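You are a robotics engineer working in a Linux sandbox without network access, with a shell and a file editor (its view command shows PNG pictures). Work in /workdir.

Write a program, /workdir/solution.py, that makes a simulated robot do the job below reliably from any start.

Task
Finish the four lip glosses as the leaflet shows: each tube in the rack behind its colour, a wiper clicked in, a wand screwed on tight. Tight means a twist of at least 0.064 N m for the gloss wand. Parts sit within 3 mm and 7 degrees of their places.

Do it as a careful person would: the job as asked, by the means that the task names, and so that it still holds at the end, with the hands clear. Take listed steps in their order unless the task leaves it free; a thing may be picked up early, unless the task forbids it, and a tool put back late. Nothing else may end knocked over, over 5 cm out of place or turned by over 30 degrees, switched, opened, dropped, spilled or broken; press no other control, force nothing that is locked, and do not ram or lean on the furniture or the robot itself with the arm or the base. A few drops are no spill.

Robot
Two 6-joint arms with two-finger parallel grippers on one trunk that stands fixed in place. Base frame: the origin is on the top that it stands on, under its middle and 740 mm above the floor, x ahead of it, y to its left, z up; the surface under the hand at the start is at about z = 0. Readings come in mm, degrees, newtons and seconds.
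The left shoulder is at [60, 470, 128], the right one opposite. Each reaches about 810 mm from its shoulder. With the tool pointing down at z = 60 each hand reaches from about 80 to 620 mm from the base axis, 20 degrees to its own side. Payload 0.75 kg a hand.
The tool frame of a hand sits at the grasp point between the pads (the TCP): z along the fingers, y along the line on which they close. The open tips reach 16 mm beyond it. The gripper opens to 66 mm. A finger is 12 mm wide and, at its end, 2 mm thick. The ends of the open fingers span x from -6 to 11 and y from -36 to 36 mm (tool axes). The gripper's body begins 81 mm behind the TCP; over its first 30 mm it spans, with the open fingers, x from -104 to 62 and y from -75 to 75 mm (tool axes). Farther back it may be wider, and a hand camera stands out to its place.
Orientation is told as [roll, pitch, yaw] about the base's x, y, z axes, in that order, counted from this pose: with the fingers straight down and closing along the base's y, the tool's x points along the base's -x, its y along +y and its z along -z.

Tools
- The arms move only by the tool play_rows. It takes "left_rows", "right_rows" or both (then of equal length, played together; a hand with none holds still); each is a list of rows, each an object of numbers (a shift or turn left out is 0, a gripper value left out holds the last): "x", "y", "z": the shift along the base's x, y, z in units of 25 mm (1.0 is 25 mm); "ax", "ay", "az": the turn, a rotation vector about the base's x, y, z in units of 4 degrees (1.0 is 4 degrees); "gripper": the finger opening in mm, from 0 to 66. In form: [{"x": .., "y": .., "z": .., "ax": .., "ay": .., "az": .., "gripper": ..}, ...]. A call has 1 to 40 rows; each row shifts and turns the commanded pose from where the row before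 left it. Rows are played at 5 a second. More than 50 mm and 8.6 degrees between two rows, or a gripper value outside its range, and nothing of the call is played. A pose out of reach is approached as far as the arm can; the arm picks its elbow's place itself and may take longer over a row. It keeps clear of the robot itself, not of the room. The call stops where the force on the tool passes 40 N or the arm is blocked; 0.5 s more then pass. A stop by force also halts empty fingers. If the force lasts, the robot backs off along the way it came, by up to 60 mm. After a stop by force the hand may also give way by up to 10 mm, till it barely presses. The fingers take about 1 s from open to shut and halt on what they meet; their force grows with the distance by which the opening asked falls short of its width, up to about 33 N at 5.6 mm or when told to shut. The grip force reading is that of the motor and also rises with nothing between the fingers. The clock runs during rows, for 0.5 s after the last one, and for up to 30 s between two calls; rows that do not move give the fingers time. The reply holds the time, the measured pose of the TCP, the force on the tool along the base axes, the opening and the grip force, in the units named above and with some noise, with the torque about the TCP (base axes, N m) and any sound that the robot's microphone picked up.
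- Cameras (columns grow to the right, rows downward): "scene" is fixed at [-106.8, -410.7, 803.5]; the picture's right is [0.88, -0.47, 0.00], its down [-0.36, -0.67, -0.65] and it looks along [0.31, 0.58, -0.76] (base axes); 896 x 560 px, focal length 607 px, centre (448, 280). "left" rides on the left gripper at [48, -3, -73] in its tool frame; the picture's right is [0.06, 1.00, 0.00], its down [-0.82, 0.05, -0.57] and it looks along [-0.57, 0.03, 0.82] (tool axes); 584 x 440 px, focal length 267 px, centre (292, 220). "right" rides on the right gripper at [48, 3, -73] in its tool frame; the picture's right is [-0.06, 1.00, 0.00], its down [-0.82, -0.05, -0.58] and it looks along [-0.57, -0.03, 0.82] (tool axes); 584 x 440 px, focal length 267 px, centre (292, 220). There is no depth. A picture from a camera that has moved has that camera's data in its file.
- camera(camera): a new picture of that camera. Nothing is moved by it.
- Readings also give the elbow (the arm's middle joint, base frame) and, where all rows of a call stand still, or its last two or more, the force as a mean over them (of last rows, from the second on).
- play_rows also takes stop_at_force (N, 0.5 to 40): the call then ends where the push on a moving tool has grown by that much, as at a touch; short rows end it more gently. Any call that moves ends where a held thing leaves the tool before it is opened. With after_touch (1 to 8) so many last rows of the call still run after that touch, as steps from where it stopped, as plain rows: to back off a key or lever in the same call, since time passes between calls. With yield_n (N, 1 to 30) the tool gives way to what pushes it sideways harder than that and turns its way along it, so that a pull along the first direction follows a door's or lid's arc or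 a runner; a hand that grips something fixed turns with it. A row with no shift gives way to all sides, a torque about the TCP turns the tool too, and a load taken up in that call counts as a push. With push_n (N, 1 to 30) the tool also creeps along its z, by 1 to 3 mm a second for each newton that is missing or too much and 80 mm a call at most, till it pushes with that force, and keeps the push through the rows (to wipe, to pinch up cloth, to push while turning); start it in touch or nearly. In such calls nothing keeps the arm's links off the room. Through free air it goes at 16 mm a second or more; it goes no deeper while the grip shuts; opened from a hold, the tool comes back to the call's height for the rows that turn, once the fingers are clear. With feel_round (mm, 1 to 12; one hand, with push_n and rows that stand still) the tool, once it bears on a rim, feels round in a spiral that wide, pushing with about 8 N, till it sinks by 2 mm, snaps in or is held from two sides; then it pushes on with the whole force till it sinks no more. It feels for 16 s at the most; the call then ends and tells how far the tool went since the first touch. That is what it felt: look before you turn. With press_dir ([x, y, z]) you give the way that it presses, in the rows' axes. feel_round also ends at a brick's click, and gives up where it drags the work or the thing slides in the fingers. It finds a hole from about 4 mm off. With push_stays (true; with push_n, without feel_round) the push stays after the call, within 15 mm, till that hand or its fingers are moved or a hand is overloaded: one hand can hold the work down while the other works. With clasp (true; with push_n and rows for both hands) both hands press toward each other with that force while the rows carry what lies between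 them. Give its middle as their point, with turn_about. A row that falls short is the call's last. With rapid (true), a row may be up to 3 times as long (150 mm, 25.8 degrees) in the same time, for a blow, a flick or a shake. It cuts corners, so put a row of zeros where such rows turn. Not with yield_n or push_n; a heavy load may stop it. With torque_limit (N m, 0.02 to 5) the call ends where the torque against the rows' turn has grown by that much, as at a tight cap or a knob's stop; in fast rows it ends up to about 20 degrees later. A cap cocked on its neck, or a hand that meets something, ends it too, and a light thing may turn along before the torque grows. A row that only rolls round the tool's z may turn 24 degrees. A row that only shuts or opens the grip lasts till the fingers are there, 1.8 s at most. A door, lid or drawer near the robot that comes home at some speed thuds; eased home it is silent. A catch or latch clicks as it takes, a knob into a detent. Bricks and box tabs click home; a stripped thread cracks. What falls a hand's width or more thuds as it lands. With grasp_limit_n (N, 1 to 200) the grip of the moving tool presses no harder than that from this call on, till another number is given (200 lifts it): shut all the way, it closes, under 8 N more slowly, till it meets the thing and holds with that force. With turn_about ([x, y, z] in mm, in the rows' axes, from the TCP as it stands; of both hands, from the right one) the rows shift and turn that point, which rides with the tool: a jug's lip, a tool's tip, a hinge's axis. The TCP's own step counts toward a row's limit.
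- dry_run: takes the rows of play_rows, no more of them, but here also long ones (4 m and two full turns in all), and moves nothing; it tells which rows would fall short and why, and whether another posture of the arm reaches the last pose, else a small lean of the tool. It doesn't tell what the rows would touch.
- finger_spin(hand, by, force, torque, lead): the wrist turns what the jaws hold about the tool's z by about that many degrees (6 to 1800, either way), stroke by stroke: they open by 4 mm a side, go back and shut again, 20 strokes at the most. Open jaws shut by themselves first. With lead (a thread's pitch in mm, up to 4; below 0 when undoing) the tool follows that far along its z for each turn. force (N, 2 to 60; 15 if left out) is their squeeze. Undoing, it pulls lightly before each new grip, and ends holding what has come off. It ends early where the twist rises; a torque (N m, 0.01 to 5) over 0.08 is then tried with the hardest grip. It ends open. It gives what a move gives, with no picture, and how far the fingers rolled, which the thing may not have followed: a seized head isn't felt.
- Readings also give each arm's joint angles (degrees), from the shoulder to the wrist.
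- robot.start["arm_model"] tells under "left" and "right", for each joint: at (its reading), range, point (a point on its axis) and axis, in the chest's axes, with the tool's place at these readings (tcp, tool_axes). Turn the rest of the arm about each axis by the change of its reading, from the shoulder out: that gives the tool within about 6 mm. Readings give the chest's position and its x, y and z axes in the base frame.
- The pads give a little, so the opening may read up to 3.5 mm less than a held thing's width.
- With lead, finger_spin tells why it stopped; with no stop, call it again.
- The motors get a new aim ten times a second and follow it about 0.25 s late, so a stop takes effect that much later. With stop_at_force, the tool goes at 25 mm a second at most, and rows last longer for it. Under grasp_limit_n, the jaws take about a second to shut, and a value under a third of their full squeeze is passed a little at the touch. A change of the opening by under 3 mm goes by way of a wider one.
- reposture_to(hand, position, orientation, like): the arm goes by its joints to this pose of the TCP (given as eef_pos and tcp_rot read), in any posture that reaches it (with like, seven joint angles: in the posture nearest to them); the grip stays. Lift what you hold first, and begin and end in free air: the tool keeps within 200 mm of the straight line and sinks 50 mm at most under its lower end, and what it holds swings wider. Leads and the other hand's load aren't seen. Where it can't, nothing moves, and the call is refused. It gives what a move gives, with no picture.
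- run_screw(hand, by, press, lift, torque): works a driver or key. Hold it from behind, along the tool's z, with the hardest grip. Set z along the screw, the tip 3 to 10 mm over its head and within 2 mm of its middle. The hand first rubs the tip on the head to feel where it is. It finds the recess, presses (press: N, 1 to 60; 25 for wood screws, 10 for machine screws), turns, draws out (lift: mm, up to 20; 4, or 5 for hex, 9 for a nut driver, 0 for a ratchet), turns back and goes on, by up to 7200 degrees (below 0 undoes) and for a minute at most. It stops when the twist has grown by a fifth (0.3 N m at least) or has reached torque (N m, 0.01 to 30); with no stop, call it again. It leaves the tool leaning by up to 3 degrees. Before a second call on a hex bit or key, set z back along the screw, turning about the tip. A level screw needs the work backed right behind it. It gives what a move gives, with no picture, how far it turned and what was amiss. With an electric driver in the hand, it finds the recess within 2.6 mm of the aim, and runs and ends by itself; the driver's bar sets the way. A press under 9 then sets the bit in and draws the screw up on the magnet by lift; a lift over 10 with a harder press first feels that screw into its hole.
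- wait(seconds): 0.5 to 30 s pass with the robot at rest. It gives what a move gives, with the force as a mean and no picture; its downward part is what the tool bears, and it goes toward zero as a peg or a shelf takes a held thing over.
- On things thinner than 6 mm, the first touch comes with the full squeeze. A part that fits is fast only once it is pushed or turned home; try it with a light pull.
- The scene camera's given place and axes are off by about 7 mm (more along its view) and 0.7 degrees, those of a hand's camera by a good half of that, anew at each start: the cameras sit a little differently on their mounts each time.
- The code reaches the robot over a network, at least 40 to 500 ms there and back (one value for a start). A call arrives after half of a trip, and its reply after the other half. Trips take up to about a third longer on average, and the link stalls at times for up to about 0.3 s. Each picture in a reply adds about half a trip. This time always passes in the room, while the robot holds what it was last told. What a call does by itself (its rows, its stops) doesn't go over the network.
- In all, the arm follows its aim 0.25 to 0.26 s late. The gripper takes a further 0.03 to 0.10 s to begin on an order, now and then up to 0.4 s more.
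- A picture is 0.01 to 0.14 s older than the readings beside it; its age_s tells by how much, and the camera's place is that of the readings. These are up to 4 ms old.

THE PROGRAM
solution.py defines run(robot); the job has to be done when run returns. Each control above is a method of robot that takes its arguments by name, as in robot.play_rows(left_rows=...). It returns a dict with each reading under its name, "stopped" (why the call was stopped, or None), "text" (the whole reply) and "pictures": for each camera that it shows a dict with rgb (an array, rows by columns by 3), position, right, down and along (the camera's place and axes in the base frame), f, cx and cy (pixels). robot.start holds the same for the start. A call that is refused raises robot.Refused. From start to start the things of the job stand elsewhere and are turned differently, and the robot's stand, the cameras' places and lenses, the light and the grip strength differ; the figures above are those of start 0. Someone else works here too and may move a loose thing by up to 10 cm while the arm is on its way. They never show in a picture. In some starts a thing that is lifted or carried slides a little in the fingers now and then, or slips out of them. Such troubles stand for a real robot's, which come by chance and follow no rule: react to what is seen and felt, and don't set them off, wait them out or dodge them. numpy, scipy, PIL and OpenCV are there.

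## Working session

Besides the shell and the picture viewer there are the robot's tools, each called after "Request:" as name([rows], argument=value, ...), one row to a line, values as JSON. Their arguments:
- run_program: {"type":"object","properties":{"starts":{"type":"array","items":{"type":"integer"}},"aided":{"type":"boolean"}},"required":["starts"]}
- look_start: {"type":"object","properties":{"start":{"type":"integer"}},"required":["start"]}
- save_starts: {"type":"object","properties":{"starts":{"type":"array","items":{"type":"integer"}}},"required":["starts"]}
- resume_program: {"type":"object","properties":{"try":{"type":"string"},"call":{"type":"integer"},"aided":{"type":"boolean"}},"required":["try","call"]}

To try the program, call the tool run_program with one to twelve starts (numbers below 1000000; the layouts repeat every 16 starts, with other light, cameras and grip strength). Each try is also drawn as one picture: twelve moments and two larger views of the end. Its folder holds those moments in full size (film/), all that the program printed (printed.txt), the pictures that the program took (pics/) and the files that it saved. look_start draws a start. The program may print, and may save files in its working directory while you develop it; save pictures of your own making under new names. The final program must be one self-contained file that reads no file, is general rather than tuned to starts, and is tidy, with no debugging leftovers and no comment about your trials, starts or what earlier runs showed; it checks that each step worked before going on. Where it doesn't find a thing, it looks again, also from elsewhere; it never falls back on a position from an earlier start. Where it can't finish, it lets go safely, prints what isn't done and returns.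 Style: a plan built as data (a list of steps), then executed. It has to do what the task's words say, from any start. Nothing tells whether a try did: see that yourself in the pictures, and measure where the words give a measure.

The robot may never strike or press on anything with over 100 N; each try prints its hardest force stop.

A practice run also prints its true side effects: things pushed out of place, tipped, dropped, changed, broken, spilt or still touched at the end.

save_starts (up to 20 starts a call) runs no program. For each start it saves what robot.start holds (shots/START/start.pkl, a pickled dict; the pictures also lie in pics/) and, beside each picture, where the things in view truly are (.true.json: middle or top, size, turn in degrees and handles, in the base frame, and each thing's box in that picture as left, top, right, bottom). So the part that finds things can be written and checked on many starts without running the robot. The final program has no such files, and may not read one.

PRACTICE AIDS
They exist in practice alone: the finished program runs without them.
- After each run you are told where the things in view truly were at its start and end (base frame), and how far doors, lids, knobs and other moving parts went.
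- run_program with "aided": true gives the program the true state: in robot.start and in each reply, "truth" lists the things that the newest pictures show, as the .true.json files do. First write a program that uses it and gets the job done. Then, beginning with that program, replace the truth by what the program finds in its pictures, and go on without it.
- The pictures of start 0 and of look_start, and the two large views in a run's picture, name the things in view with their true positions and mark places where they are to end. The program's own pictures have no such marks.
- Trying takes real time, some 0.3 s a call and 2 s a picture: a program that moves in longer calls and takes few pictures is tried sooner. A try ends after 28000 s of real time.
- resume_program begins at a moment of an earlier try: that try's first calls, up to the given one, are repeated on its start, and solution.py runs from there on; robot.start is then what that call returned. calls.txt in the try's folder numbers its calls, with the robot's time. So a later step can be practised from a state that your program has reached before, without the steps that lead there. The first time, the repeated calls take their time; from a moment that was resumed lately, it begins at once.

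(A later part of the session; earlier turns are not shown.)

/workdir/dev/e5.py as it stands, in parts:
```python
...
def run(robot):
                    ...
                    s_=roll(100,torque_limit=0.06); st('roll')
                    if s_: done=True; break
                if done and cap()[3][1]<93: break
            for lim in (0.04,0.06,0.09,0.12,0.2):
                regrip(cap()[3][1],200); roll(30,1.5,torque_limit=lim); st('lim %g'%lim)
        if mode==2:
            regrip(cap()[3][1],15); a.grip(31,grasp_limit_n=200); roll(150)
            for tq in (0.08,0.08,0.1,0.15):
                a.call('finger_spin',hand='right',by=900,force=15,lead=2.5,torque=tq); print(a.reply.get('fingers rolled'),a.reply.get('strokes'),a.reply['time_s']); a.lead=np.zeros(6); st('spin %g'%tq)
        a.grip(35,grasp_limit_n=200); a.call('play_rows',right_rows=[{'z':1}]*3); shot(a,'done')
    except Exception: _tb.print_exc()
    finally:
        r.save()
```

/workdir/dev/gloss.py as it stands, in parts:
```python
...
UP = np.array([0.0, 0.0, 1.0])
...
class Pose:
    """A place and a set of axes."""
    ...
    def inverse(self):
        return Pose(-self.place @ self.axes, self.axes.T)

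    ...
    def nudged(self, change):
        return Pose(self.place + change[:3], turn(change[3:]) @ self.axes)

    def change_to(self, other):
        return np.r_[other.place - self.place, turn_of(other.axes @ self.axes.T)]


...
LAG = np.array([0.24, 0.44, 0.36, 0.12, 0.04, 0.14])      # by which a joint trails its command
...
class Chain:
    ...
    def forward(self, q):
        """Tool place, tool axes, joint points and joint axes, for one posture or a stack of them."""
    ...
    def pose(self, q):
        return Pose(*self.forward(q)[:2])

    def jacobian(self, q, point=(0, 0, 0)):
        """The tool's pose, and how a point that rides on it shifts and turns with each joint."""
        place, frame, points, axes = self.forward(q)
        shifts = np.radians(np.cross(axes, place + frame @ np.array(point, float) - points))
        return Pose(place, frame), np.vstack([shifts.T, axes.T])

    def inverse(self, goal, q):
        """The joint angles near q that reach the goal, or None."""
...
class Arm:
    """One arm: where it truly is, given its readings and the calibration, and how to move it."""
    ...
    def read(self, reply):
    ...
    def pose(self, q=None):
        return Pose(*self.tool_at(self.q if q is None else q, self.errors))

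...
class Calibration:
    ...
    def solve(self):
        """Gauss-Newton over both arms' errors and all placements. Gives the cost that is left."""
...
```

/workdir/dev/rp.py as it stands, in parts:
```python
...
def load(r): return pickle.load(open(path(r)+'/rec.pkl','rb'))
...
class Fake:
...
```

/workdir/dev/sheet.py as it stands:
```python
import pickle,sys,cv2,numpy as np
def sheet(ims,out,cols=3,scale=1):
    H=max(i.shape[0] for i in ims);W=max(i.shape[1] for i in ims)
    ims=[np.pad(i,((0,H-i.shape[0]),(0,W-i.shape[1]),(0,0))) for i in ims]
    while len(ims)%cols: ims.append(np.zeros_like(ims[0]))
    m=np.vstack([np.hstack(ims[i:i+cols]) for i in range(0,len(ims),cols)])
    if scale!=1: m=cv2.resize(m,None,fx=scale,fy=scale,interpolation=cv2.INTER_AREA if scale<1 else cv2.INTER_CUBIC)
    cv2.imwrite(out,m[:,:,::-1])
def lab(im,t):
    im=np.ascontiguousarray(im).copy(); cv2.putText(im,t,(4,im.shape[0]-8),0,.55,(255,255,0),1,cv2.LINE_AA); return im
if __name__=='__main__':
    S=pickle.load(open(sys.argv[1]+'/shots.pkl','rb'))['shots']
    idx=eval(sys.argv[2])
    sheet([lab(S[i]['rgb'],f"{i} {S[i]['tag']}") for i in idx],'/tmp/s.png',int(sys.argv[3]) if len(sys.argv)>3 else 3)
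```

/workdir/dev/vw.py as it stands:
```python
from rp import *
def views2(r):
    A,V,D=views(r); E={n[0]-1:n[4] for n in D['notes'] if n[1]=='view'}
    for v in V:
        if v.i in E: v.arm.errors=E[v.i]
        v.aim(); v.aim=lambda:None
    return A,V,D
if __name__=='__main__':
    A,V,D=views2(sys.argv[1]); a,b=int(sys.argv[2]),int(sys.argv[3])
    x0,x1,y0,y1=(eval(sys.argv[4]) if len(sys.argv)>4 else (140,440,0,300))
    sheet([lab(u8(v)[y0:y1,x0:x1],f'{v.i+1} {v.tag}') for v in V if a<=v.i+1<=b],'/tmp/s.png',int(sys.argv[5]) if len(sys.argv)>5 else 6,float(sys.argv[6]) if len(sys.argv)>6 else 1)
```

```bash
cd /workdir/dev; cat ../runs/016_start11/printed.txt | head -40 | cut -c1-170; sed -n 14,32p ../runs/016_start27/printed.txt | cut -c1-170; python - <<'E'
from rp import *
D=load('016_start27'); F=Fake(D); a=Arm(F,'right')
print(a.chain.points[5],a.chain.axes[5],a.chain.tool.place,a.chain.tool.axis, np.cross(a.chain.tool.place-a.chain.points[5],a.chain.axes[5]))
for i,(n,k,d) in enumerate(D['log']):
    if i>150 and i<185 and n=='play_rows':
        a.read(d); R=k['right_rows']; s=np.array([[r.get(x,0) for x in 'x y z ax ay az'.split()] for r in R]).sum(0)*[25,25,25,4,4,4]
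        print(i,len(R),s.round(1),a.q,a.reading.place,a.force,a.width)
E
```

```text
orange [254.48 -14.83  27.  ]
([343.0, 348.0, 122.0], -86.0, 1, [92.0, 152.0])
      rack False
      rack False
settle 0.4375345297236475
([254.0, -14.0, 34.0], -117.0, 0, [5.0, 64.0])
([254.0, -14.0, 35.0], -117.0, 0, [5.0, 64.0]) ([273.0, 6.0, 14.0], 63.0, 0, [0.0, 27.0])
neck - pocket [-0.04  0.31 37.  ]
([247.0, 288.0, 106.0], 74.0, 0, [100.0, 112.0])
settle 0.5931066955035592
settle 1.0632297823637635
lower -8 snap
([254.0, -15.0, 62.0], 11.0, 1, [56.0, 68.0])
([254.0, -14.0, 62.0], 11.0, 0, [56.0, 68.0])
([254.0, -16.0, 62.0], 11.0, 0, [56.0, 68.0])
([254.0, -14.0, 62.0], 11.0, 0, [56.0, 68.0]) ([274.0, 5.0, 14.0], 63.0, 0, [0.0, 27.0])
([276.0, -164.0, 105.0], 90.0, 0, [66.0, 144.0])
settle 0.8580188536803632
([253.0, -14.0, 58.0], 157.0, 0, [19.0, 97.0]) ([274.0, 5.0, 14.0], 63.0, 0, [0.0, 27.0])
mode 0 sense 1.0 [66.1  30.03 73.32  2.57 76.71 -1.05]
grip 6       q6 -149.6 tip [254.9 -13.1  79.2] w 22.2 T -0.08 Fz -0 cap 158.0 1 97.0 tube -117.0 rack [274.0, 5.0] 63.0  
roll         q6  -47.9 tip [253.4 -16.3  87. ] w 22.2 T -0.09 Fz -2 cap 58.0 1 104.0 tube -120.0 rack [274.0, 5.0] 63.0  
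roll         q6   52.5 tip [250.6 -14.   86.9] w 22.7 T -0.09 Fz -3 cap -41.0 3 104.0 tube -119.0 rack [274.0, 5.0] 63.0  
roll         q6  152.9 tip [252.4 -14.4  86. ] w 22.6 T -0.11 Fz -0 cap -143.0 2 102.0 tube -120.0 rack [274.0, 5.0] 63.0  
grip 6       q6 -151.9 tip [255.2 -14.3  84.1] w 22.2 T 0.06 Fz 4 cap -140.0 0 94.0 tube -117.0 rack [274.0, 5.0] 63.0  
roll         q6  -51.4 tip [254.  -15.9  84.5] w 22.2 T -0.09 Fz -0 cap 121.0 1 94.0 tube -120.0 rack [274.0, 5.0] 63.0  
roll         q6   49.6 tip [249.5 -13.8  83.8] w 22.3 T -0.13 Fz -3 cap 22.0 4 94.0 tube -117.0 rack [274.0, 5.0] 63.0  
roll         q6  149.4 tip [252.7 -16.   82.8] w 22.3 T -0.13 Fz -1 cap -80.0 2 93.0 tube -119.0 rack [274.0, 5.0] 63.0  
grip 6       q6 -151.7 tip [253.7 -15.5  70.4] w 22.5 T -0.07 Fz 2 cap -80.0 0 92.0 tube -119.0 rack [274.0, 5.0] 63.0  
roll         q6  -51.0 tip [255.5 -18.1  75.1] w 22.5 T -0.13 Fz -1 cap -180.0 3 97.0 tube -119.0 rack [274.0, 5.0] 63.0  
roll         q6   49.8 tip [251.4 -16.7  74.6] w 23.0 T -0.16 Fz -2 cap 163.0 0 96.0 tube -121.0 rack [274.0, 5.0] 63.0  
roll         q6  113.4 tip [244.6 -10.4  75.6] w 0.1 T 0.06 Fz 1 cap 166.0 6 97.0 tube -118.0 rack [274.0, 5.0] 63.0  stopped in row 10 (right hand)
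grip 6       q6 -152.3 tip [255.3 -15.6  77.2] w 22.5 T -0.03 Fz -0 cap 166.0 0 93.0 tube -117.0 rack [274.0, 5.0] 63.0  
roll         q6  -51.2 tip [256.2 -18.3  82.2] w 22.5 T -0.12 Fz -1 cap 163.0 0 95.0 tube -121.0 rack [274.0, 5.0] 63.0  
roll         q6   49.5 tip [249.  -15.7  82.6] w 15.2 T -0.13 Fz -0 cap 160.0 6 94.0 tube -117.0 rack [274.0, 5.0] 63.0  
roll         q6   75.4 tip [246.3 -11.3  83.7] w 1.9 T 0.10 Fz 3 cap 160.0 6 94.0 tube -117.0 rack [274.0, 5.0] 63.0  stopped in row 5 (right hand):
grip 9       q6 -151.4 tip [256.7 -15.8  73.2] w 0.0 T 0.02 Fz -3 cap 160.0 9 96.0 tube -118.0 rack [275.0, 16.0] 62.0  
roll         q6 -125.7 tip [258.5 -17.3  73.7] w 0.0 T -0.06 Fz -2 cap 160.0 7 95.0 tube -118.0 rack [276.0, 16.0] 62.0  
roll         q6 -100.3 tip [255.2 -16.9  74.2] w 0.0 T -0.12 Fz 1 cap 160.0 8 95.0 tube -118.0 rack [276.0, 16.0] 62.0  
grip 12      q6 -150.7 tip [256.  -12.6  77.1] w 0.2 T -0.03 Fz -2 cap 159.0 0 91.0 tube -119.0 rack [279.0, 31.0] 61.0  
([253.0, -13.0, 62.0], 29.0, 0, [56.0, 68.0])
([254.0, -15.0, 62.0], 29.0, 0, [56.0, 68.0])
([254.0, -14.0, 62.0], 29.0, 0, [56.0, 68.0]) ([274.0, 5.0, 14.0], 63.0, 0, [0.0, 27.0])
([276.0, -165.0, 105.0], 90.0, 0, [65.0, 144.0])
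settle 0.6045967320239924
([254.0, -14.0, 57.0], 157.0, 0, [18.0, 96.0]) ([274.0, 5.0, 14.0], 63.0, 0, [0.0, 27.0])
mode 1 sense 1.0 [66.2  30.57 72.15  2.06 78.22 -0.06]
grip 200     q6 -150.4 tip [254.9 -14.7  77.9] w 21.3 T -0.06 Fz -0 cap 157.0 0 97.0 tube -117.0 rack [274.0, 5.0] 63.0  
roll         q6  -49.4 tip [253.5 -12.8  87. ] w 21.3 T -0.10 Fz -3 cap 58.0 3 106.0 tube -119.0 rack [274.0, 5.0] 63.0  
roll         q6   50.7 tip [252.3 -11.   87.1] w 21.3 T -0.08 Fz -4 cap -42.0 4 107.0 tube -118.0 rack [274.0, 5.0] 63.0  
roll         q6  151.1 tip [252.3 -10.3  86.6] w 21.3 T -0.11 Fz -3 cap -142.0 4 106.0 tube -118.0 rack [274.0, 5.0] 63.0  
grip 200     q6 -151.4 tip [255.4 -13.6  86.3] w 21.3 T -0.02 Fz 1 cap -142.0 0 94.0 tube -117.0 rack [274.0, 5.0] 63.0  
roll         q6  -50.5 tip [254.4 -14.2  91. ] w 21.3 T -0.09 Fz -4 cap 118.0 2 99.0 tube -119.0 rack [274.0, 5.0] 63.0  
roll         q6   49.9 tip [251.7 -11.8  90.2] w 21.3 T -0.07 Fz -0 cap 19.0 4 99.0 tube -117.0 rack [274.0, 5.0] 63.0  
roll         q6  150.0 tip [252.6 -12.1  90.4] w 21.3 T -0.12 Fz -2 cap -82.0 3 99.0 tube -117.0 rack [274.0, 5.0] 63.0  
grip 200     q6 -151.3 tip [255.2 -14.6  79.5] w 21.6 T -0.08 Fz 0 cap -82.0 0 92.0 tube -117.0 rack [274.0, 5.0] 63.0  
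roll         q6  -50.8 tip [254.6 -13.8  81.1] w 21.6 T -0.11 Fz 0 cap 179.0 2 94.0 tube -119.0 rack [274.0, 5.0] 63.0  
roll         q6  -22.4 tip [253.8 -13.5  81.1] w 21.8 T 0.09 Fz 0 cap 158.0 2 94.0 tube -117.0 rack [274.0, 5.0] 63.0  stopped in row 5 (right hand):
grip 200     q6 -151.3 tip [254.4 -14.3  75.6] w 21.7 T 0.07 Fz -0 cap 157.0 1 92.0 tube -117.0 rack [274.0, 5.0] 63.0  
[ 321.2 -144.9  312.4] [-0.02 -0.02 -1.  ] [ 319.8 -146.5  217.4] [-0.02 -0.02 -1.  ] [ 0.02  0.11 -0.  ]
151 2 [0. 0. 0. 0. 0. 0.] [  65.9    29.85   72.29    2.75   78.11 -150.38] [252.8 -15.8  96. ] [ 1.9  2.6 -0.1] 21.3
153 14 [   0.7   -0.1   -0.8   -4.1    2.3 -100. ] [ 67.02  30.8   68.94   0.71  81.9  -49.43] [250.9 -13.5 104.8] [ -5.5 -11.   -2.6] 21.3
155 14 [ -0.3   0.6  -0.8  -2.4  -2.  -99.8] [67.65 32.45 66.18 -0.2  84.69 50.69] [249.5 -11.3 104.8] [ -4.4 -10.8  -3.5] 21.3
157 14 [ -0.5   0.6  -0.8  -2.   -5.3 -99.7] [ 67.99  33.95  63.79  -0.94  87.06 151.1 ] [249.5 -10.1 104.2] [ -3.9 -10.5  -3.1] 21.3
159 2 [0. 0. 0. 0. 0. 0.] [ 67.9   34.02  63.67  -0.91  87.24 151.01] [250.  -10.5 104.2] [ 0.5 -1.7  1. ] 30.5
160 39 [ -0.5   0.8  -0.8   5.5  25.3 300.3] [  67.87   35.81   62.11   -1.85   88.51 -149.02] [253.7 -10.6  96.8] [ 4.7 11.5  1. ] 30.5
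161 2 [-0.3 -5.5  7.2  7.5  1.6 -0.5] [  66.21   29.65   71.45    2.43   79.48 -151.26] [251. -16. 102.] [ 4.7 12.9  0.1] 30.5
162 2 [ 2.8  3.4  5.8  1.1 -0.3 -0.3] [  66.18   29.43   71.38    2.58   79.22 -151.42] [251.3 -14.7 104.2] [ 0.8  1.  -4.1] 30.5
163 2 [ 1.2 -1.2 -7.5 -0.9  0.4 -0.4] [  65.97   29.39   71.39    2.54   79.39 -151.42] [252.8 -16.  104.5] [-4.7 -6.5 -2.7] 30.5
164 2 [0. 0. 0. 0. 0. 0.] [  65.98   29.39   71.41    2.58   79.01 -151.42] [253.1 -14.8 104.4] [1.6 4.  0.9] 21.3
166 14 [ -0.5  -0.2   0.8  -4.    2.  -99.8] [ 66.75  30.37  68.88   0.98  82.29 -50.53] [251.8 -14.9 108.9] [ -4.8 -10.3  -3.5] 21.3
168 14 [ -0.3   0.6  -0.8  -2.7  -1.7 -99.8] [67.49 31.93 66.45  0.23 84.69 49.88] [249.  -12.1 108. ] [-3.6 -6.6 -0.2] 21.3
170 14 [ -0.5   0.6  -0.8  -2.6  -4.6 -99.8] [ 67.63  33.5   63.82  -0.36  87.5  150.  ] [249.9 -11.9 108.1] [ -5.6 -11.   -2.4] 21.3
172 2 [0. 0. 0. 0. 0. 0.] [ 67.35  33.58  63.69  -0.3   87.69 150.22] [251.9 -12.9 108.1] [-2.1 -4.6  0.1] 31.7
173 39 [ -0.5   0.8  -0.8   8.7  24.  299.5] [  67.44   35.84   61.78   -1.29   89.02 -149.41] [255.2 -11.7  98.2] [ 5.  10.4 -0.9] 31.7
174 2 [-2.7 -3.9 -1.2  7.5  1.  -0.5] [  66.36   29.42   72.64    2.37   77.96 -150.95] [250.  -15.6  97.8] [ 5.8 11.4  0.3] 31.7
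175 2 [ 3.6  2.4 -4.6 -0.2  0.3 -0.2] [  66.2    29.37   72.28    2.58   78.15 -151.24] [251.  -14.9 100.1] [-4.7 -9.3 -2.1] 31.7
176 2 [ 1.7 -0.7 -3.  -0.3  0.1 -0.5] [  65.96   29.67   72.17    2.59   78.19 -151.29] [253.  -15.5  98.1] [-5.5 -8.5 -2.1] 31.7
177 2 [0. 0. 0. 0. 0. 0.] [  65.94   29.82   72.02    2.6    78.42 -151.3 ] [253.  -15.7  97.6] [ -4.5 -10.5   0.3] 21.6
179 14 [ -0.4  -0.    0.9  -4.3   1.3 -99.9] [ 66.6   31.17  69.45   1.3   81.31 -50.75] [252.2 -14.4  99. ] [ -4.2 -10.6   0. ] 21.6
181 14 [ -0.3   0.6  -0.8  -3.5  -2.1 -99.8] [ 67.06  31.45  69.     0.47  81.84 -22.44] [251.2 -14.   98.9] [-0.7  1.6  0.4] 21.8
183 2 [0. 0. 0. 0. 0. 0.] [ 67.03  31.49  68.96   0.68  81.6  -22.6 ] [251.2 -12.9  98.7] [1.9 6.3 1. ] 30.6
184 17 [ -0.1  -0.2   0.    3.1   3.6 127.4] [  66.76   32.76   66.44    1.63   85.01 -150.31] [249.6 -14.  101. ] [-0.8 -2.   0.1] 30.6
```

```bash
cd /workdir/dev; cat > t10.py <<'E'
from rp import *
D=load(sys.argv[1]); F=Fake(D); h=sys.argv[2]; a=Arm(F,h); cmd=a.reading; qc=a.q; last=a.q
for i,(n,k,d) in enumerate(D['log']):
    if n=='play_rows' and h+'_rows' in k:
        a.read(d); R=k[h+'_rows']
        for r in R: cmd=cmd.nudged(np.array([r.get(x,0) for x in 'x y z ax ay az'.split()])*[25,25,25,4,4,4])
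        qc=a.chain.inverse(cmd,a.q)
        if int(sys.argv[3])<=i<=int(sys.argv[4]): print(i,'%2d'%len(R),'q',a.q.round(0),'dq',(a.q-last).round(1),'c-q',None if qc is None else (qc-a.q),a.reading.change_to(cmd).round(1),(d['stopped'] or '')[:8]); 
        last=a.q
E
python t10.py 016_start27 right 0 182
```

```text
1  5 q [51.  2. 79. -0. 98. 51.] dq [-0.1 -9.8  2.7 -0.3  5.7  0.5] c-q [-0.35 -0.78  0.85  0.04  0.01 -0.14] [-1.1 -4.6  0.5 -0.   0.1 -0.2] 
3 10 q [ 14. -30. 107.   1. 103.  14.] dq [-37.4 -32.2  27.7   0.6   4.1 -37.7] c-q [ 0.41 -0.18  1.3  -0.51 -0.53  0.41] [-1.5 -0.7 -6.1 -0.6  0.5 -0.1] 
21  9 q [ 27.   5.  83.  10. 111.  28.] dq [ 12.9  34.7 -23.7   9.3   8.   15. ] c-q [ 0.58  0.21  0.3  -0.41 -0.44  0.19] [-0.3  2.1 -3.1 -0.5 -0.1  0.3] 
23  9 q [ 57.   9.  75.  12. 104.  59.] dq [30.7  4.9 -8.2  2.3 -6.7 30.9] c-q [ 0.21  0.3   0.1   0.44 -0.67 -0.1 ] [-1.1  3.6 -2.5  0.5  0.2  0.2] 
25  4 q [ 55.  16.  65.   7. 103.  57.] dq [ -2.    6.8 -10.2  -5.   -0.7  -2.5] c-q [-0.11  0.29 -0.31 -0.05 -0.16 -0.39] [ 2.   1.1 -0.7  0.2 -0.1  0.3] 
27 13 q [66. 20. 73.  2. 78. -0.] dq [ 10.5   3.4   8.4  -4.7 -25.7 -57.1] c-q [ 0.73  0.39  0.21 -1.3  -0.39  0.25] [-1.4  1.5 -4.5 -0.7 -1.1  0.5] 
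29 14 q [ 64.  36.  42.   3. 103. -61.] dq [ -1.7  16.4 -31.4   0.6  25.2 -61.1] c-q [ 0.23 -0.95  1.4  -1.17 -2.13 -0.13] [ 3.   1.8  1.3  1.  -1.8  0. ] 
31 27 q [ 76.  27.  61. -13.  90.  70.] dq [ 12.3  -9.3  19.1 -15.8 -12.4 131.5] c-q [ 0.06 -0.99 -0.06  0.38  0.13  0.34] [-2.  -0.8  8.5  1.1  0.2 -0.3] 
33  8 q [ 67.  42.  27.   2. 111. 102.] dq [ -9.5  14.9 -33.9  14.4  21.   31.6] c-q [-0.7  -0.94  1.46  1.23 -1.17  0.03] [ 2.2 -0.8  1.6  1.1  0.8 -0.3] 
35 21 q [ 64.  37.  39.   4. 107.  -0.] dq [  -2.5   -4.7   11.9    2.7   -4.7 -101.9] c-q [ 0.13 -1.97  1.48 -1.02 -0.89 -0.42] [ 0.7 -3.6  9.8  0.8 -1.5  0.2] 
37 16 q [ 14. -31. 106.   2. 104.  15.] dq [-49.9 -67.5  66.8  -2.4  -3.1  14.7] c-q [ 0.06 -0.35  1.21 -0.86 -0.48 -0.03] [-1.2 -3.1 -5.1 -0.9  0.2 -0.1] 
117 12 q [ 54.   5. 100.   3.  77.  54.] dq [ 39.4  35.4  -6.    0.8 -26.9  39.6] c-q [ 0.29  0.29 -0.33 -0.16 -0.24  0.46] [ 0.4  2.8 -0.3  0.1 -0.3 -0.1] 
118  3 q [ 54.   5. 100.   2.  76.  55.] dq [ 0.3 -0.3  0.2 -0.4 -1.1  0.6] c-q [ 0.07 -0.83  0.56 -0.06 -0.18  0.22] [-1.6 -1.7  2.5  0.3 -0.3 -0.1] 
120  7 q [ 54.   6. 104.   3.  70.  54.] dq [-0.6  1.4  4.4  0.5 -6.  -0.6] c-q [-0.43  0.39  0.35  0.04 -0.11 -0.14] [ 1.3 -2.8 -4.2 -0.5  0.4 -0.3] 
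121  2 q [ 54.   6. 105.   3.  69.  54.] dq [-0.   0.   0.3 -0.  -0.6 -0.1] c-q [-0.32  0.54 -0.05 -0.35  0.2  -0.05] [ 2.2 -2.3 -3.3 -0.7  0.1 -0.1] 
122  6 q [ 54.   9. 107.   2.  65.  54.] dq [ 0.   2.5  2.8 -0.4 -4.2 -0. ] c-q [-0.33  0.66  0.27  0.01 -0.38  0.05] [ 1.3 -1.8 -5.5 -0.4  0.3 -0.4] 
123  2 q [ 54.   9. 108.   3.  64.  54.] dq [ 0.   0.2  0.1  0.2 -0.9  0. ] c-q [-0.37  0.56 -0.61  0.12 -0.05  0.22] [ 3.6  1.5 -0.8  0.1  0.  -0.6] 
124  2 q [ 54.   9. 108.   3.  64.  54.] dq [-0.   0.  -0.   0.1  0.1  0. ] c-q [-0.29  0.48 -0.9  -0.02  0.51  0.35] [ 3.4  1.4  1.1 -0.1  0.  -0.6] 
125  2 q [ 54.   9. 107.   2.  65.  54.] dq [-0.  -0.  -0.2 -0.1  0.7  0.4] c-q [-0.27  0.5  -1.03  0.12  0.29  0.04] [ 3.8  2.9  1.6  0.3 -0.  -0.4] 
126  2 q [ 54.   9. 107.   3.  65.  54.] dq [ 0.1  0.1 -0.5  0.2 -0.  -0.4] c-q [-0.34  0.43 -0.62  0.11 -0.05 -0.18] [ 3.6  1.7  0.1  0.3 -0.1 -0.2] 
127  2 q [ 54.   9. 107.   3.  65.  54.] dq [-0.1  0.1  0.   0.1  0.2  0. ] c-q [-0.26  0.81 -0.5  -0.33  0.2   0.28] [ 3.1 -0.3 -3.  -0.6  0.1 -0.4] 
128  2 q [ 54.   9. 107.   3.  65.  54.] dq [ 0.   0.2 -0.  -0.1  0.3  0.2] c-q [-0.28  0.65 -0.49 -0.25 -0.09  0.13] [ 3.7  0.6 -2.  -0.2 -0.1 -0.3] 
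130 11 q [ 54.   5. 101.   2.  75.  54.] dq [-0.1 -3.5 -6.  -0.2  9.7  0.3] c-q [-0.22 -0.4  -0.89  0.    0.13 -0.25] [ 3.5  2.2  7.1  0.9 -0.7  0. ] 
132  4 q [54.  4. 94.  2. 83. 55.] dq [-0.  -1.6 -6.8  0.   8.5  0.1] c-q [-0.22 -0.51 -0.59 -0.04 -0.12 -0.28] [ 2.7  1.   6.4  1.  -0.8  0.1] 
133 13 q [66. 30. 56.  3. 95. -0.] dq [ 12.2  26.  -37.9   0.6  12.  -54.7] c-q [ 0.47 -0.56  0.55 -0.9  -0.87 -0.32] [-0.6  1.   1.8  0.5 -1.2  0.7] 
134  3 q [66. 29. 60.  2. 92. -0.] dq [ 0.5 -0.5  3.9 -0.9 -3.7 -0. ] c-q [ 0.57 -1.98  1.22 -1.1  -0.68  0.18] [-2.3 -2.6 10.6  0.9 -1.6  0.4] 
136  5 q [66. 29. 66.  2. 87. -0.] dq [ 0.  -0.8  5.4 -0.3 -4.8 -0.1] c-q [ 0.46 -1.9   1.   -1.01 -0.67  0.43] [-1.3 -1.8 11.   1.  -1.5  0.1] 
137  2 q [66. 28. 66.  2. 86. -0.] dq [-0.  -0.1  0.2  0.  -0.5 -0. ] c-q [ 0.48 -1.8   0.64 -0.8  -0.45  0.65] [-1.8 -0.9 12.   1.1 -1.4 -0.1] 
139  4 q [66. 28. 67.  2. 85.  0.] dq [ 0.   0.   1.6  0.1 -1.5  0.4] c-q [ 0.45 -0.62  0.57 -0.81 -0.24  0.53] [-1.6 -1.   2.3 -0.1 -0.9 -0. ] 
140  4 q [66. 28. 68.  2. 83. -0.] dq [ 0.   0.   1.1  0.  -1.4 -0.2] c-q [ 0.4  -0.03  0.18 -0.86 -0.07  0.35] [-0.6 -0.3 -0.7 -0.4 -0.8  0.1] 
141  4 q [66. 29. 69.  2. 82. -0.] dq [ 0.   1.   0.6  0.  -1.5  0.1] c-q [ 0.32 -0.13  0.68 -0.89 -0.3   0.6 ] [-0.4 -1.9 -2.5 -0.6 -0.7 -0.2] 
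142  4 q [66. 30. 72.  2. 79. -0.] dq [ 0.   0.1  2.6 -0.1 -2.5  0. ] c-q [ 0.01  0.17  0.27 -0.84 -0.21  0.61] [ 2.4 -1.7 -2.9 -0.6 -0.7 -0.4] 
143  4 q [66. 30. 72.  2. 79. -0.] dq [-0.2  0.7  0.3  0.2 -1.  -0.1] c-q [ 0.15  0.05  0.31 -1.02 -0.16  0.74] [ 1.6 -1.7 -2.1 -0.6 -0.8 -0.4] 
144  4 q [66. 31. 72.  2. 78. -0.] dq [ 0.1  0.3  0.2 -0.1 -0.3  0.1] c-q [ 0.53 -0.17  0.58 -1.12 -0.43  0.79] [-1.2 -0.8 -1.6 -0.4 -1.  -0. ] 
146  2 q [66. 31. 72.  2. 78. -0.] dq [ 0.  -0.   0.1  0.  -0.2 -0. ] c-q [ 0.53 -0.12  0.48 -1.12 -0.27  0.79] [-1.2 -0.9 -1.5 -0.5 -1.  -0. ] 
147 20 q [  66.   32.   70.    3.   82. -150.] dq [  -0.     1.6   -2.2    0.5    3.5 -150. ] c-q [-0.35 -1.49  2.1   0.55 -3.26 -0.72] [ 2.2  2.   1.9  2.7 -0.6  0.1] 
148  2 q [  66.   31.   72.    2.   78. -150.] dq [-0.2 -0.8  1.7 -0.  -3.8 -0.1] c-q [-0.69 -2.86  2.82  0.96 -3.42 -0.84] [ 3.  -0.5 10.5  3.5 -0.6 -0.2] 
149  2 q [  66.   30.   73.    3.   77. -150.] dq [-0.  -1.4  0.8  0.2 -0.6 -0.3] c-q [-0.19 -2.84  2.69  0.83 -2.95 -0.61] [-1.2 -0.1 10.9  3.2 -0.6  0.1] 
150  2 q [  66.   30.   72.    3.   78. -150.] dq [ 0.  -0.1 -0.2  0.   0.8  0. ] c-q [-0.06 -2.76  2.13  0.55 -3.21 -0.34] [ 0.   3.  13.1  3.7 -1.1 -0. ] 
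151  2 q [  66.   30.   72.    3.   78. -150.] dq [ 0.   0.  -0.1 -0.   0.1  0. ] c-q [-0.07 -2.78  2.24  0.55 -3.3  -0.36] [ 0.   2.8 12.7  3.7 -1.1 -0. ] 
153 14 q [ 67.  31.  69.   1.  82. -49.] dq [  1.1   1.   -3.3  -2.    3.8 100.9] c-q [ 0.33 -1.21  1.42 -1.5  -2.05  1.16] [ 2.6  0.4  3.1  1.1 -2.1 -0.6] 
155 14 q [68. 32. 66. -0. 85. 51.] dq [  0.6   1.6  -2.8  -0.9   2.8 100.1] c-q [-0.28  0.11 -0.62 -0.42  0.65  0.86] [ 3.8 -1.2  2.3 -0.3 -0.4 -1.1] 
157 14 q [ 68.  34.  64.  -1.  87. 151.] dq [  0.3   1.5  -2.4  -0.7   2.4 100.4] c-q [-0.88 -1.03  1.31  1.13 -1.34  0.03] [ 3.2 -1.8  2.1  1.4  0.6 -1.1] 
159  2 q [ 68.  34.  64.  -1.  87. 151.] dq [-0.1  0.1 -0.1  0.   0.2 -0.1] c-q [-0.79 -1.1   1.42  1.1  -1.52  0.12] [ 2.7 -1.4  2.1  1.5  0.5 -1. ] 
160 39 q [  68.   36.   62.   -2.   89. -149.] dq [  -0.     1.8   -1.6   -0.9    1.3 -300. ] c-q [-0.11 -2.99  3.33  0.61 -3.33 -0.5 ] [-1.5 -0.5  8.7  3.  -0.5  0.4] 
161  2 q [  66.   30.   71.    2.   79. -151.] dq [-1.7 -6.2  9.3  4.3 -9.  -2.2] c-q [-0.47 -2.94  2.88  0.91 -3.32 -0.66] [ 0.9 -0.6 10.7  3.5 -0.6 -0.1] 
162  2 q [  66.   29.   71.    3.   79. -151.] dq [-0.  -0.2 -0.1  0.2 -0.3 -0.2] c-q [-0.63 -2.89  2.15  0.92 -3.24 -0.44] [ 3.4  1.5 14.3  4.  -0.9 -0.5] 
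163  2 q [  66.   29.   71.    3.   79. -151.] dq [-0.2 -0.   0.  -0.   0.2  0. ] c-q [-0.59 -2.    2.15  0.89 -3.3  -0.21] [ 3.1  1.6  6.5  3.2 -0.5 -0.7] 
164  2 q [  66.   29.   71.    3.   79. -151.] dq [ 0.  -0.   0.   0.  -0.4 -0. ] c-q [-0.6  -2.    2.12  0.86 -2.92 -0.21] [ 2.8  0.4  6.6  2.9 -0.4 -0.7] 
166 14 q [ 67.  30.  69.   1.  82. -51.] dq [  0.8   1.   -2.5  -1.6   3.3 100.9] c-q [ 0.17 -1.14  1.34 -1.36 -2.05  1.12] [ 3.6  0.3  2.9  1.2 -2.  -0.7] 
168 14 q [67. 32. 66.  0. 85. 50.] dq [  0.7   1.6  -2.4  -0.7   2.4 100.4] c-q [-0.49  0.18 -0.87 -0.63  0.85  0.63] [ 6.2 -1.9  3.  -0.4 -0.5 -1. ] 
170 14 q [ 68.  33.  64.  -0.  88. 150.] dq [  0.1   1.6  -2.6  -0.6   2.8 100.1] c-q [-0.98 -0.89  1.07  1.02 -1.33 -0.02] [ 4.7 -1.5  2.1  1.5  0.5 -1.1] 
172  2 q [ 67.  34.  64.  -0.  88. 150.] dq [-0.3  0.1 -0.1  0.1  0.2  0.2] c-q [-0.7  -0.97  1.2   0.96 -1.51 -0.24] [ 2.7 -0.5  2.1  1.6  0.4 -0.6] 
173 39 q [  67.   36.   62.   -1.   89. -149.] dq [   0.1    2.3   -1.9   -1.     1.3 -299.6] c-q [-0.12 -3.21  3.21  0.49 -3.1  -0.47] [-1.1 -0.9 11.2  3.1 -0.7  0.3] 
174  2 q [  66.   29.   73.    2.   78. -151.] dq [ -1.1  -6.4  10.9   3.7 -11.1  -1.5] c-q [-0.5  -2.64  2.44  0.81 -2.76 -0.76] [ 1.4 -0.9 10.4  3.  -0.5 -0. ] 
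175  2 q [  66.   29.   72.    3.   78. -151.] dq [-0.2 -0.  -0.4  0.2  0.2 -0.3] c-q [-0.69 -1.39  1.71  0.82 -2.69 -0.66] [ 4.   0.8  3.5  2.5 -0.3 -0.3] 
176  2 q [  66.   30.   72.    3.   78. -151.] dq [-0.2  0.3 -0.1  0.   0.  -0. ] c-q [-0.63 -1.3   1.76  0.75 -2.7  -0.32] [ 3.6  0.7  2.4  2.3 -0.3 -0.6] 
177  2 q [  66.   30.   72.    3.   78. -151.] dq [-0.   0.1 -0.1  0.   0.2 -0. ] c-q [-0.62 -1.45  1.91  0.74 -2.93 -0.32] [ 3.6  0.9  2.9  2.5 -0.4 -0.6] 
179 14 q [ 67.  31.  69.   1.  81. -51.] dq [  0.7   1.4  -2.6  -1.3   2.9 100.5] c-q [ 0.11 -1.16  1.45 -1.39 -2.05  1.21] [ 4.  -0.4  2.5  1.  -2.  -0.9] 
181 14 q [ 67.  31.  69.   0.  82. -22.] dq [ 0.5  0.3 -0.4 -0.8  0.5 28.3] c-q [-0.32  1.34 -2.59 -0.45  2.57 72.76] [  4.8  -0.2   1.8  -2.9  -3.2 -72.9] stopped 
```

```bash
cd /workdir/dev; cat > t11.py <<'E'
from rp import *
from scipy.optimize import least_squares
def data(r,h):
    D=load(r); F=Fake(D); a=Arm(F,h); r0=a.reading; cmd=Pose([0,0,0]); out=[]; last=a.q; sg=np.zeros(6); q0=a.q
    for i,(n,k,d) in enumerate(D['log']):
        if n=='finger_spin' and k['hand']==h: break
        if n=='play_rows' and h+'_rows' in k:
            if d['stopped']: break
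            a.read(d); R=k[h+'_rows']
            for r in R: cmd=cmd.nudged(np.array([r.get(x,0) for x in 'x y z ax ay az'.split()])*[25,25,25,4,4,4])
            dq=a.q-last; last=a.q
            if np.abs(dq).max()>3 and a.width>25: out.append((cmd,a.q,np.where(np.abs(dq)>4,np.sign(dq),0)))
    return a,r0,q0,out
def feats(a,q):
    place,frame,P,A=a.chain.forward(q); g=-UP
    f=np.zeros((6,5))
    for j in range(6):
        if j<2: f[j,0]=A[j]@np.cross(P[2]-P[j],g)/400
        if j<3: f[j,1]=A[j]@np.cross(P[4]-P[j],g)/400
        for m in range(3): f[j,2+m]=A[j]@np.cross(frame[:,m],g)
    return f
for r in sys.argv[1:]:
  for h in('left','right'):
    a,r0,q0,out=data(r,h); F=np.array([feats(a,o[1]) for o in out]); S=np.array([o[2] for o in out]); F0=feats(a,q0)
    def sag(x,F):
        s=np.zeros(F.shape[:-1]); s[...,1]=x[6]*F[...,1,0]+x[7]*F[...,1,1]; s[...,2]=x[8]*F[...,2,1]
        for j in(3,4): s[...,j]=F[...,j,2]*x[9]+F[...,j,4]*x[10]
        return s
    def res(x):
        c0=a.chain.pose(q0+sag(x,F0)+x[:6]); R=[]
        for (cum,q,s),sg in zip(out,sag(x,F)):
            c=Pose(c0.place+cum.place,cum.axes@c0.axes); p,J=a.chain.jacobian(q+sg); R.append((np.linalg.solve(J,p.change_to(c))-s*LAG)/np.where(s==0,.1+LAG,.1))
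        return np.r_[np.ravel(R),x[:6]/LAG,x[6:]/3]
    s=least_squares(res,np.zeros(11),loss='soft_l1'); e=res(s.x)[:-11].reshape(-1,6); e0=res(np.zeros(11))[:-11].reshape(-1,6)
    print(r,h,len(out),'x0',s.x[:6],'sag',s.x[6:],'rms',e.std(0).round(1),'was',e0.std(0).round(1))
E
python t11.py 016_start27 016_start11 012_start0 012_start1 012_start2 012_start4 012_start7 012_start12
```

```text
016_start27 left 15 x0 [-0.06  0.07  0.16  0.1  -0.1  -0.18] sag [-0.62 -0.49 -0.96 -0.46 -0.77] rms [1.5 2.2 2.2 0.5 1.6 1.5] was [3.1 6.2 9.  4.4 7.9 3.3]
016_start27 right 20 x0 [ 0.01  0.29 -0.06  0.02 -0.01  0.1 ] sag [-1.08 -0.72 -0.5  -0.    0.32] rms [1.1 3.9 4.2 0.9 2.6 2.2] was [ 2.5  7.9  8.   5.  10.8  2.7]
016_start11 left 22 x0 [-0.14  0.01  0.47  0.09 -0.21 -0.04] sag [-1.05 -0.47 -0.96 -0.42 -0.3 ] rms [1.5 2.3 3.5 0.5 2.9 1.8] was [3.7 6.7 8.7 4.  7.6 3.5]
016_start11 right 20 x0 [ 0.06  0.    0.25  0.06 -0.12  0.14] sag [-0.52 -1.07 -0.24  0.    0.17] rms [2.  3.1 3.9 1.  2.3 2.5] was [ 3.   7.5  9.3  4.6 11.9  3.6]
012_start0 left 20 x0 [-0.07  0.16 -0.06 -0.04 -0.   -0.04] sag [-0.59 -0.63 -0.92 -0.16 -0.17] rms [1.4 1.2 1.9 1.3 1.4 2.5] was [4.9 3.4 2.4 6.2 3.9 5.3]
012_start0 right 20 x0 [-0.11 -0.1   0.23  0.12 -0.03  0.07] sag [-0.5  -0.55 -0.82 -0.15 -0.16] rms [1.7 2.1 2.4 1.1 2.1 2.5] was [ 4.2  5.7 10.1  5.6 11.1  4. ]
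012_start1 left 28 x0 [-0.02  0.01  0.12  0.09 -0.09  0.04] sag [-0.52 -0.45 -0.93 -0.19 -0.44] rms [2.8 2.  2.6 1.  2.1 3.6] was [5.9 4.  3.9 5.9 6.4 6.4]
012_start1 right 19 x0 [-0.1  -0.    0.38  0.02 -0.11 -0.  ] sag [-0.72 -0.63 -0.66 -0.14 -0.17] rms [1.  2.4 2.6 0.8 1.7 2. ] was [ 4.3 13.7 24.3  5.9 16.5  3.7]
012_start2 left 20 x0 [-0.06  0.09  0.1   0.1  -0.02 -0.04] sag [-0.85 -0.25 -1.27 -0.03 -0.12] rms [1.1 2.1 2.4 1.4 1.5 2.3] was [3.6 5.4 6.4 5.8 8.2 4.5]
012_start2 right 16 x0 [-0.03  0.15  0.12 -0.09 -0.01  0.02] sag [-1.06 -0.45 -0.98 -0.02 -0.48] rms [1.1 2.2 2.8 0.8 1.5 2.7] was [2.7 6.6 8.7 5.6 8.1 3.5]
012_start4 left 20 x0 [ 0.05 -0.15  0.13 -0.05 -0.03  0.11] sag [-0.7  -0.68 -0.68 -0.22 -0.78] rms [1.5 2.4 3.1 0.8 1.8 2. ] was [4.4 4.7 4.1 5.4 4.9 4.4]
012_start4 right 17 x0 [-0.09  0.37  0.03 -0.02 -0.03  0.04] sag [-0.59 -0.84 -0.71 -0.12 -0.52] rms [1.6 2.6 3.1 1.1 2.  2.3] was [ 4.6  8.4 17.   5.3 12.9  5.4]
012_start7 left 24 x0 [ 0.01  0.02  0.08 -0.03 -0.    0.03] sag [-0.94 -0.53 -0.82 -0.14 -0.56] rms [1.2 2.5 2.1 1.4 1.9 2.2] was [4.9 5.9 5.3 5.9 7.9 5.1]
012_start7 right 20 x0 [ 0.01  0.08  0.25 -0.04 -0.18  0.04] sag [-0.51 -0.84 -0.65 -0.22 -0.84] rms [1.4 1.9 3.7 1.  2.6 1.9] was [4.  5.7 7.5 5.5 8.  3.6]
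012_start12 left 23 x0 [-0.16  0.01  0.23  0.05 -0.12 -0.07] sag [-0.38 -0.64 -0.92 -0.45 -0.58] rms [2.1 2.8 1.8 0.9 1.4 2.4] was [3.9 5.2 5.9 5.9 8.7 4.7]
012_start12 right 17 x0 [-0.07  0.07  0.2  -0.05 -0.01  0.05] sag [-0.83 -0.57 -0.86  0.01 -0.53] rms [1.3 1.6 4.  1.1 2.4 2.4] was [4.  5.1 6.9 5.5 6.6 3.4]
```

```bash
cd /workdir/dev; cat > t12.py <<'E'
exec(open('t11.py').read().split('for r in sys.argv')[0])
DS=[]
for r in sys.argv[1:]:
  for h in('left','right'):
    a,r0,q0,out=data(r,h); DS.append((a,q0,out,np.array([feats(a,o[1]) for o in out]),np.array([o[2] for o in out]),feats(a,q0)))
def sag(x,F):
    s=np.zeros(F.shape[:-1]); s[...,1]=x[0]*F[...,1,0]+x[1]*F[...,1,1]; s[...,2]=x[2]*F[...,2,1]
    for j in(3,4): s[...,j]=F[...,j,2]*x[3]+F[...,j,4]*x[4]
    return s
def res(x,raw=False):
    R=[];E=[]
    for a,q0,out,F,S,F0 in DS:
        x0=np.zeros(6)
        for it in range(2):
            c0=a.chain.pose(q0+sag(x,F0)+x0); e=[];JJ=[]; J0=a.chain.jacobian(q0)[1]
            for (cum,q,s),sg in zip(out,sag(x,F)):
                c=Pose(c0.place+cum.place,cum.axes@c0.axes); p,J=a.chain.jacobian(q+sg); w=1/np.where(s==0,.1+LAG,.15)
                e.append((np.linalg.solve(J,p.change_to(c))-s*x[5:11])*w); JJ.append(np.linalg.solve(J,np.vstack([J0[:3],cum.axes@J0[3:]]))*w[:,None])
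            M=np.vstack(JJ+[np.diag(1/LAG)]); y=np.r_[np.ravel(e),x0/LAG]
            if it==0: x0=x0-np.linalg.lstsq(M,y,rcond=None)[0]
        R.append(y); E.append(np.where(S==0,np.nan,np.array(e)*.15))
    return np.vstack(E) if raw else np.concatenate(R)
s=least_squares(res,np.r_[-.7,-.6,-.8,-.15,-.4,LAG],loss='soft_l1',max_nfev=6); print(s.x,np.nanstd(res(s.x,True),0))
E
time python t12.py 016_start27 016_start11 012_start0 012_start1 012_start2 012_start4 012_start7 012_start12 012_start14
```

```text
[-1.02 -0.58 -0.77 -0.04 -0.42  0.3   0.58  0.45  0.13  0.08  0.31] [0.18 0.25 0.31 0.15 0.22 0.22]
real	0m52.616s
user	0m46.857s
sys	0m0.562s
```

```bash
cd /workdir/dev; head -14 ../runs/016_start27/printed.txt; python - <<'E'
from rp import *
D=load('016_start27')
for i,(n,k,d) in enumerate(D['log']):
    if d.get('stopped') or d.get('heard'): print(i,n,d.get('stopped'),d.get('heard'),d['left_contact_force'],d['right_contact_force'],d['right_ft_torque'])
for i in range(96,112):
    n,k,d=D['log'][i]
    if n=='play_rows': print(i,len(k['left_rows']),sum(r.get('z',0) for r in k['left_rows'])*25,d['left_eef_pos'],d['left_contact_force'],d['left_width'])
E
python vw.py 016_start27 88 116 "(190,400,60,270)" 5 1.5
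```

```text
orange [254.72 -13.39  27.  ]
([346.0, 348.0, 124.0], -86.0, 2, [94.0, 154.0])
      rack True
      rack False
settle 0.7519712169192729
([254.0, -15.0, 54.0], -117.0, 1, [24.0, 84.0])
([253.0, -13.0, 35.0], -117.0, 0, [5.0, 64.0]) ([274.0, 5.0, 14.0], 63.0, 0, [0.0, 27.0])
neck - pocket [-0.15  0.77 37.  ]
([246.0, 287.0, 104.0], 93.0, 2, [98.0, 110.0])
settle 0.49673596427112443
settle 2.229433723423308
lower -8 snap
([253.0, -13.0, 62.0], 29.0, 0, [56.0, 68.0])
([253.0, -13.0, 62.0], 29.0, 0, [56.0, 68.0])
59 play_rows stopped in row 4 (left hand): the force on the tool passed its limit at 40 N (the readings are from after the stop); the commanded pose is now the measured one None [1.2, -3.9, 2.5] [1.2, -0.6, 1.1] [-0.01, 0.13, 0.03]
94 play_rows None snap [-0.6, 2.3, 2.7] [0.0, 0.1, 0.2] [-0.01, 0.0, 0.06]
181 play_rows stopped in row 5 (right hand): the torque grew by the amount asked; the commanded pose is now the measured one None [1.0, 0.4, 1.0] [-0.7, 1.6, 0.4] [-0.06, 0.09, -0.09]
190 play_rows stopped in row 3 (right hand): the torque grew by the amount asked; the commanded pose is now the measured one None [-0.1, -0.1, 0.4] [0.4, 1.0, 0.9] [-0.08, -0.03, -0.06]
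197 play_rows stopped in row 4 (right hand): the torque grew by the amount asked; the commanded pose is now the measured one None [-0.1, -0.2, -0.3] [0.9, 2.5, 2.1] [-0.02, 0.1, -0.06]
206 play_rows stopped in row 4 (right hand): the torque grew by the amount asked; the commanded pose is now the measured one None [0.3, 0.2, 0.3] [0.2, 3.5, 1.5] [-0.14, 0.07, -0.03]
215 play_rows stopped in row 3 (right hand): the torque grew by the amount asked; the commanded pose is now the measured one None [0.4, -0.4, 0.5] [0.9, 1.9, 1.2] [-0.07, 0.09, -0.12]
222 play_rows stopped in row 4 (right hand): the torque grew by the amount asked; the commanded pose is now the measured one None [0.3, -0.2, -0.1] [1.6, 1.9, 1.9] [-0.14, 0.17, -0.09]
228 play_rows stopped in row 4 (right hand): the torque grew by the amount asked; the commanded pose is now the measured one None [-0.6, -0.4, 0.4] [0.3, 2.3, 2.0] [-0.1, 0.13, -0.02]
96 2 0 [253.7, -15.8, 83.1] [-1.7, 2.6, 2.0] 24.3
97 3 36.76468379592126 [254.4, -16.3, 103.3] [0.4, 0.4, -3.9] 24.3
99 2 0 [254.6, -16.8, 106.2] [2.3, -6.0, -1.5] 7.8
100 3 -12.413574213635627 [254.3, -14.6, 95.1] [5.9, -12.7, 0.0] 7.8
101 2 6.232662759620354 [255.1, -15.5, 97.3] [2.5, -4.0, -3.4] 7.8
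102 2 -2.1176345313624267 [254.8, -16.9, 98.0] [2.4, -3.4, -2.2] 7.8
103 2 -0.11442207019570105 [254.5, -16.9, 97.8] [5.3, -11.3, 0.2] 7.8
104 2 -0.014295550942051706 [253.4, -14.4, 97.8] [4.8, -9.6, -1.2] 7.8
105 2 -0.23761368521820714 [253.9, -15.3, 97.2] [5.2, -13.0, 0.5] 7.8
106 4 -8.0 [254.2, -16.2, 93.3] [3.9, -10.5, 0.9] 7.8
107 4 -8.0 [254.3, -16.8, 89.2] [3.3, -6.3, 1.9] 7.8
108 4 -8.0 [254.5, -17.8, 86.8] [3.6, -6.5, 6.6] 7.8
109 4 -8.0 [254.6, -18.3, 86.7] [2.2, -5.3, 11.8] 7.8
110 4 -8.0 [255.0, -18.4, 86.5] [0.5, -1.6, 16.3] 7.8
```

View /tmp/s.png

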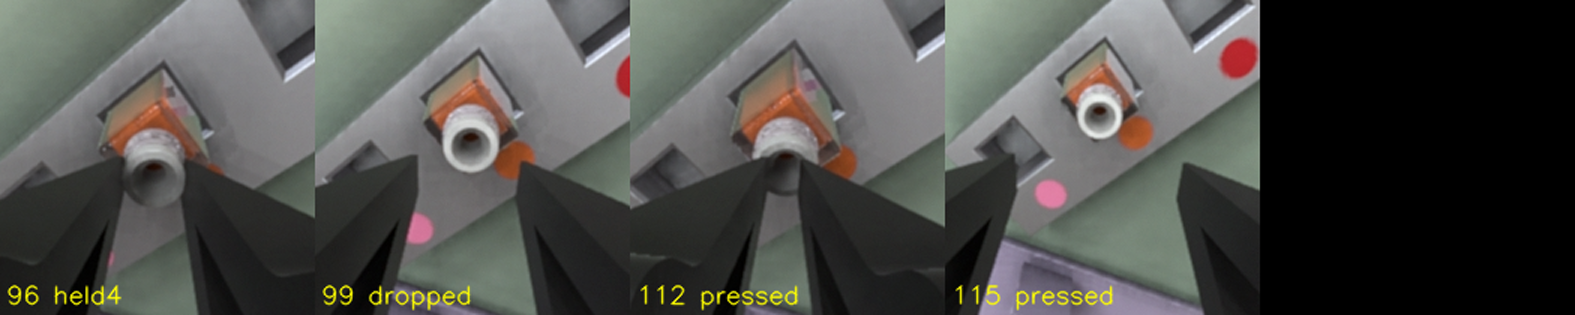

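```bash
cd /workdir/dev; python - <<'E'
from vw import *
A,V,D=views2('016_start27'); a=A['left']
for i in range(50,64):
    n,k,d=D['log'][i]
    if n=='play_rows': a.read(d); print(i,len(k['left_rows']),(np.array([[r.get(x,0) for x in 'xyz'] for r in k['left_rows']]).sum(0)*25).round(1),d['left_eef_pos'],d['left_contact_force'],d['left_width'],d['left_tcp_rot'])
    else: print(i,[(t['centre'],t['yaw'],t['tilt']) for t in d['truth'] if 'orange' in t['name']])
E
python vw.py 016_start27 40 66 "(170,410,20,270)" 4 1.6
```

```text
50 15 [ -94.4 -362.4   -4.6] [255.9, -13.5, 145.8] [-5.1, 12.4, -4.3] 21.2 [-0.1, 1.1, -27.3]
51 3 [ -2.    2.1 -15.9] [255.2, -13.0, 121.1] [5.9, -14.3, 0.5] 21.2 [-0.1, 1.3, -27.4]
52 [([254.0, -13.0, 101.0], -118.0, 1)]
53 3 [ -0.5  -0.5 -33.7] [255.0, -13.6, 94.7] [2.7, -5.9, 2.2] 21.2 [-0.6, 0.6, -27.4]
54 [([254.0, -14.0, 75.0], -118.0, 1)]
55 4 [  0.5   0.1 -16.3] [254.8, -13.7, 83.7] [1.0, -1.9, 1.9] 20.7 [-0.8, 0.4, -27.4]
56 2 [ 4.2 -1.7 -1.7] [254.8, -13.5, 79.1] [-3.6, 9.3, -1.1] 20.7 [-0.5, 0.8, -27.3]
57 4 [ -1.7   2.1 -13.4] [255.2, -14.5, 74.5] [1.3, -1.5, 8.8] 20.7 [-0.6, 0.9, -27.1]
58 4 [  0.    0.8 -17.1] [255.1, -14.5, 74.0] [-1.0, 1.8, 21.2] 20.6 [-1.4, 0.1, -27.0]
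59 4 [ -2.6  -0.2 -22.6] [256.1, -14.8, 73.0] [1.2, -3.9, 2.5] 20.6 [-1.4, -0.5, -27.0]
60 4 [ -2.3   2.7 -31.4] [255.9, -14.8, 72.6] [-5.4, 14.3, 22.9] 20.6 [-1.6, -0.5, -27.0]
61 [([254.0, -15.0, 54.0], -117.0, 1)]
62 2 [0. 0. 0.] [255.1, -13.5, 47.7] [0.5, -1.0, 2.7] 34.0 [-0.7, 0.9, -27.2]
63 4 [ 1.4 -3.2 71.7] [255.5, -14.0, 101.3] [0.2, -0.1, -3.0] 34.0 [-0.4, 1.3, -27.2]
```

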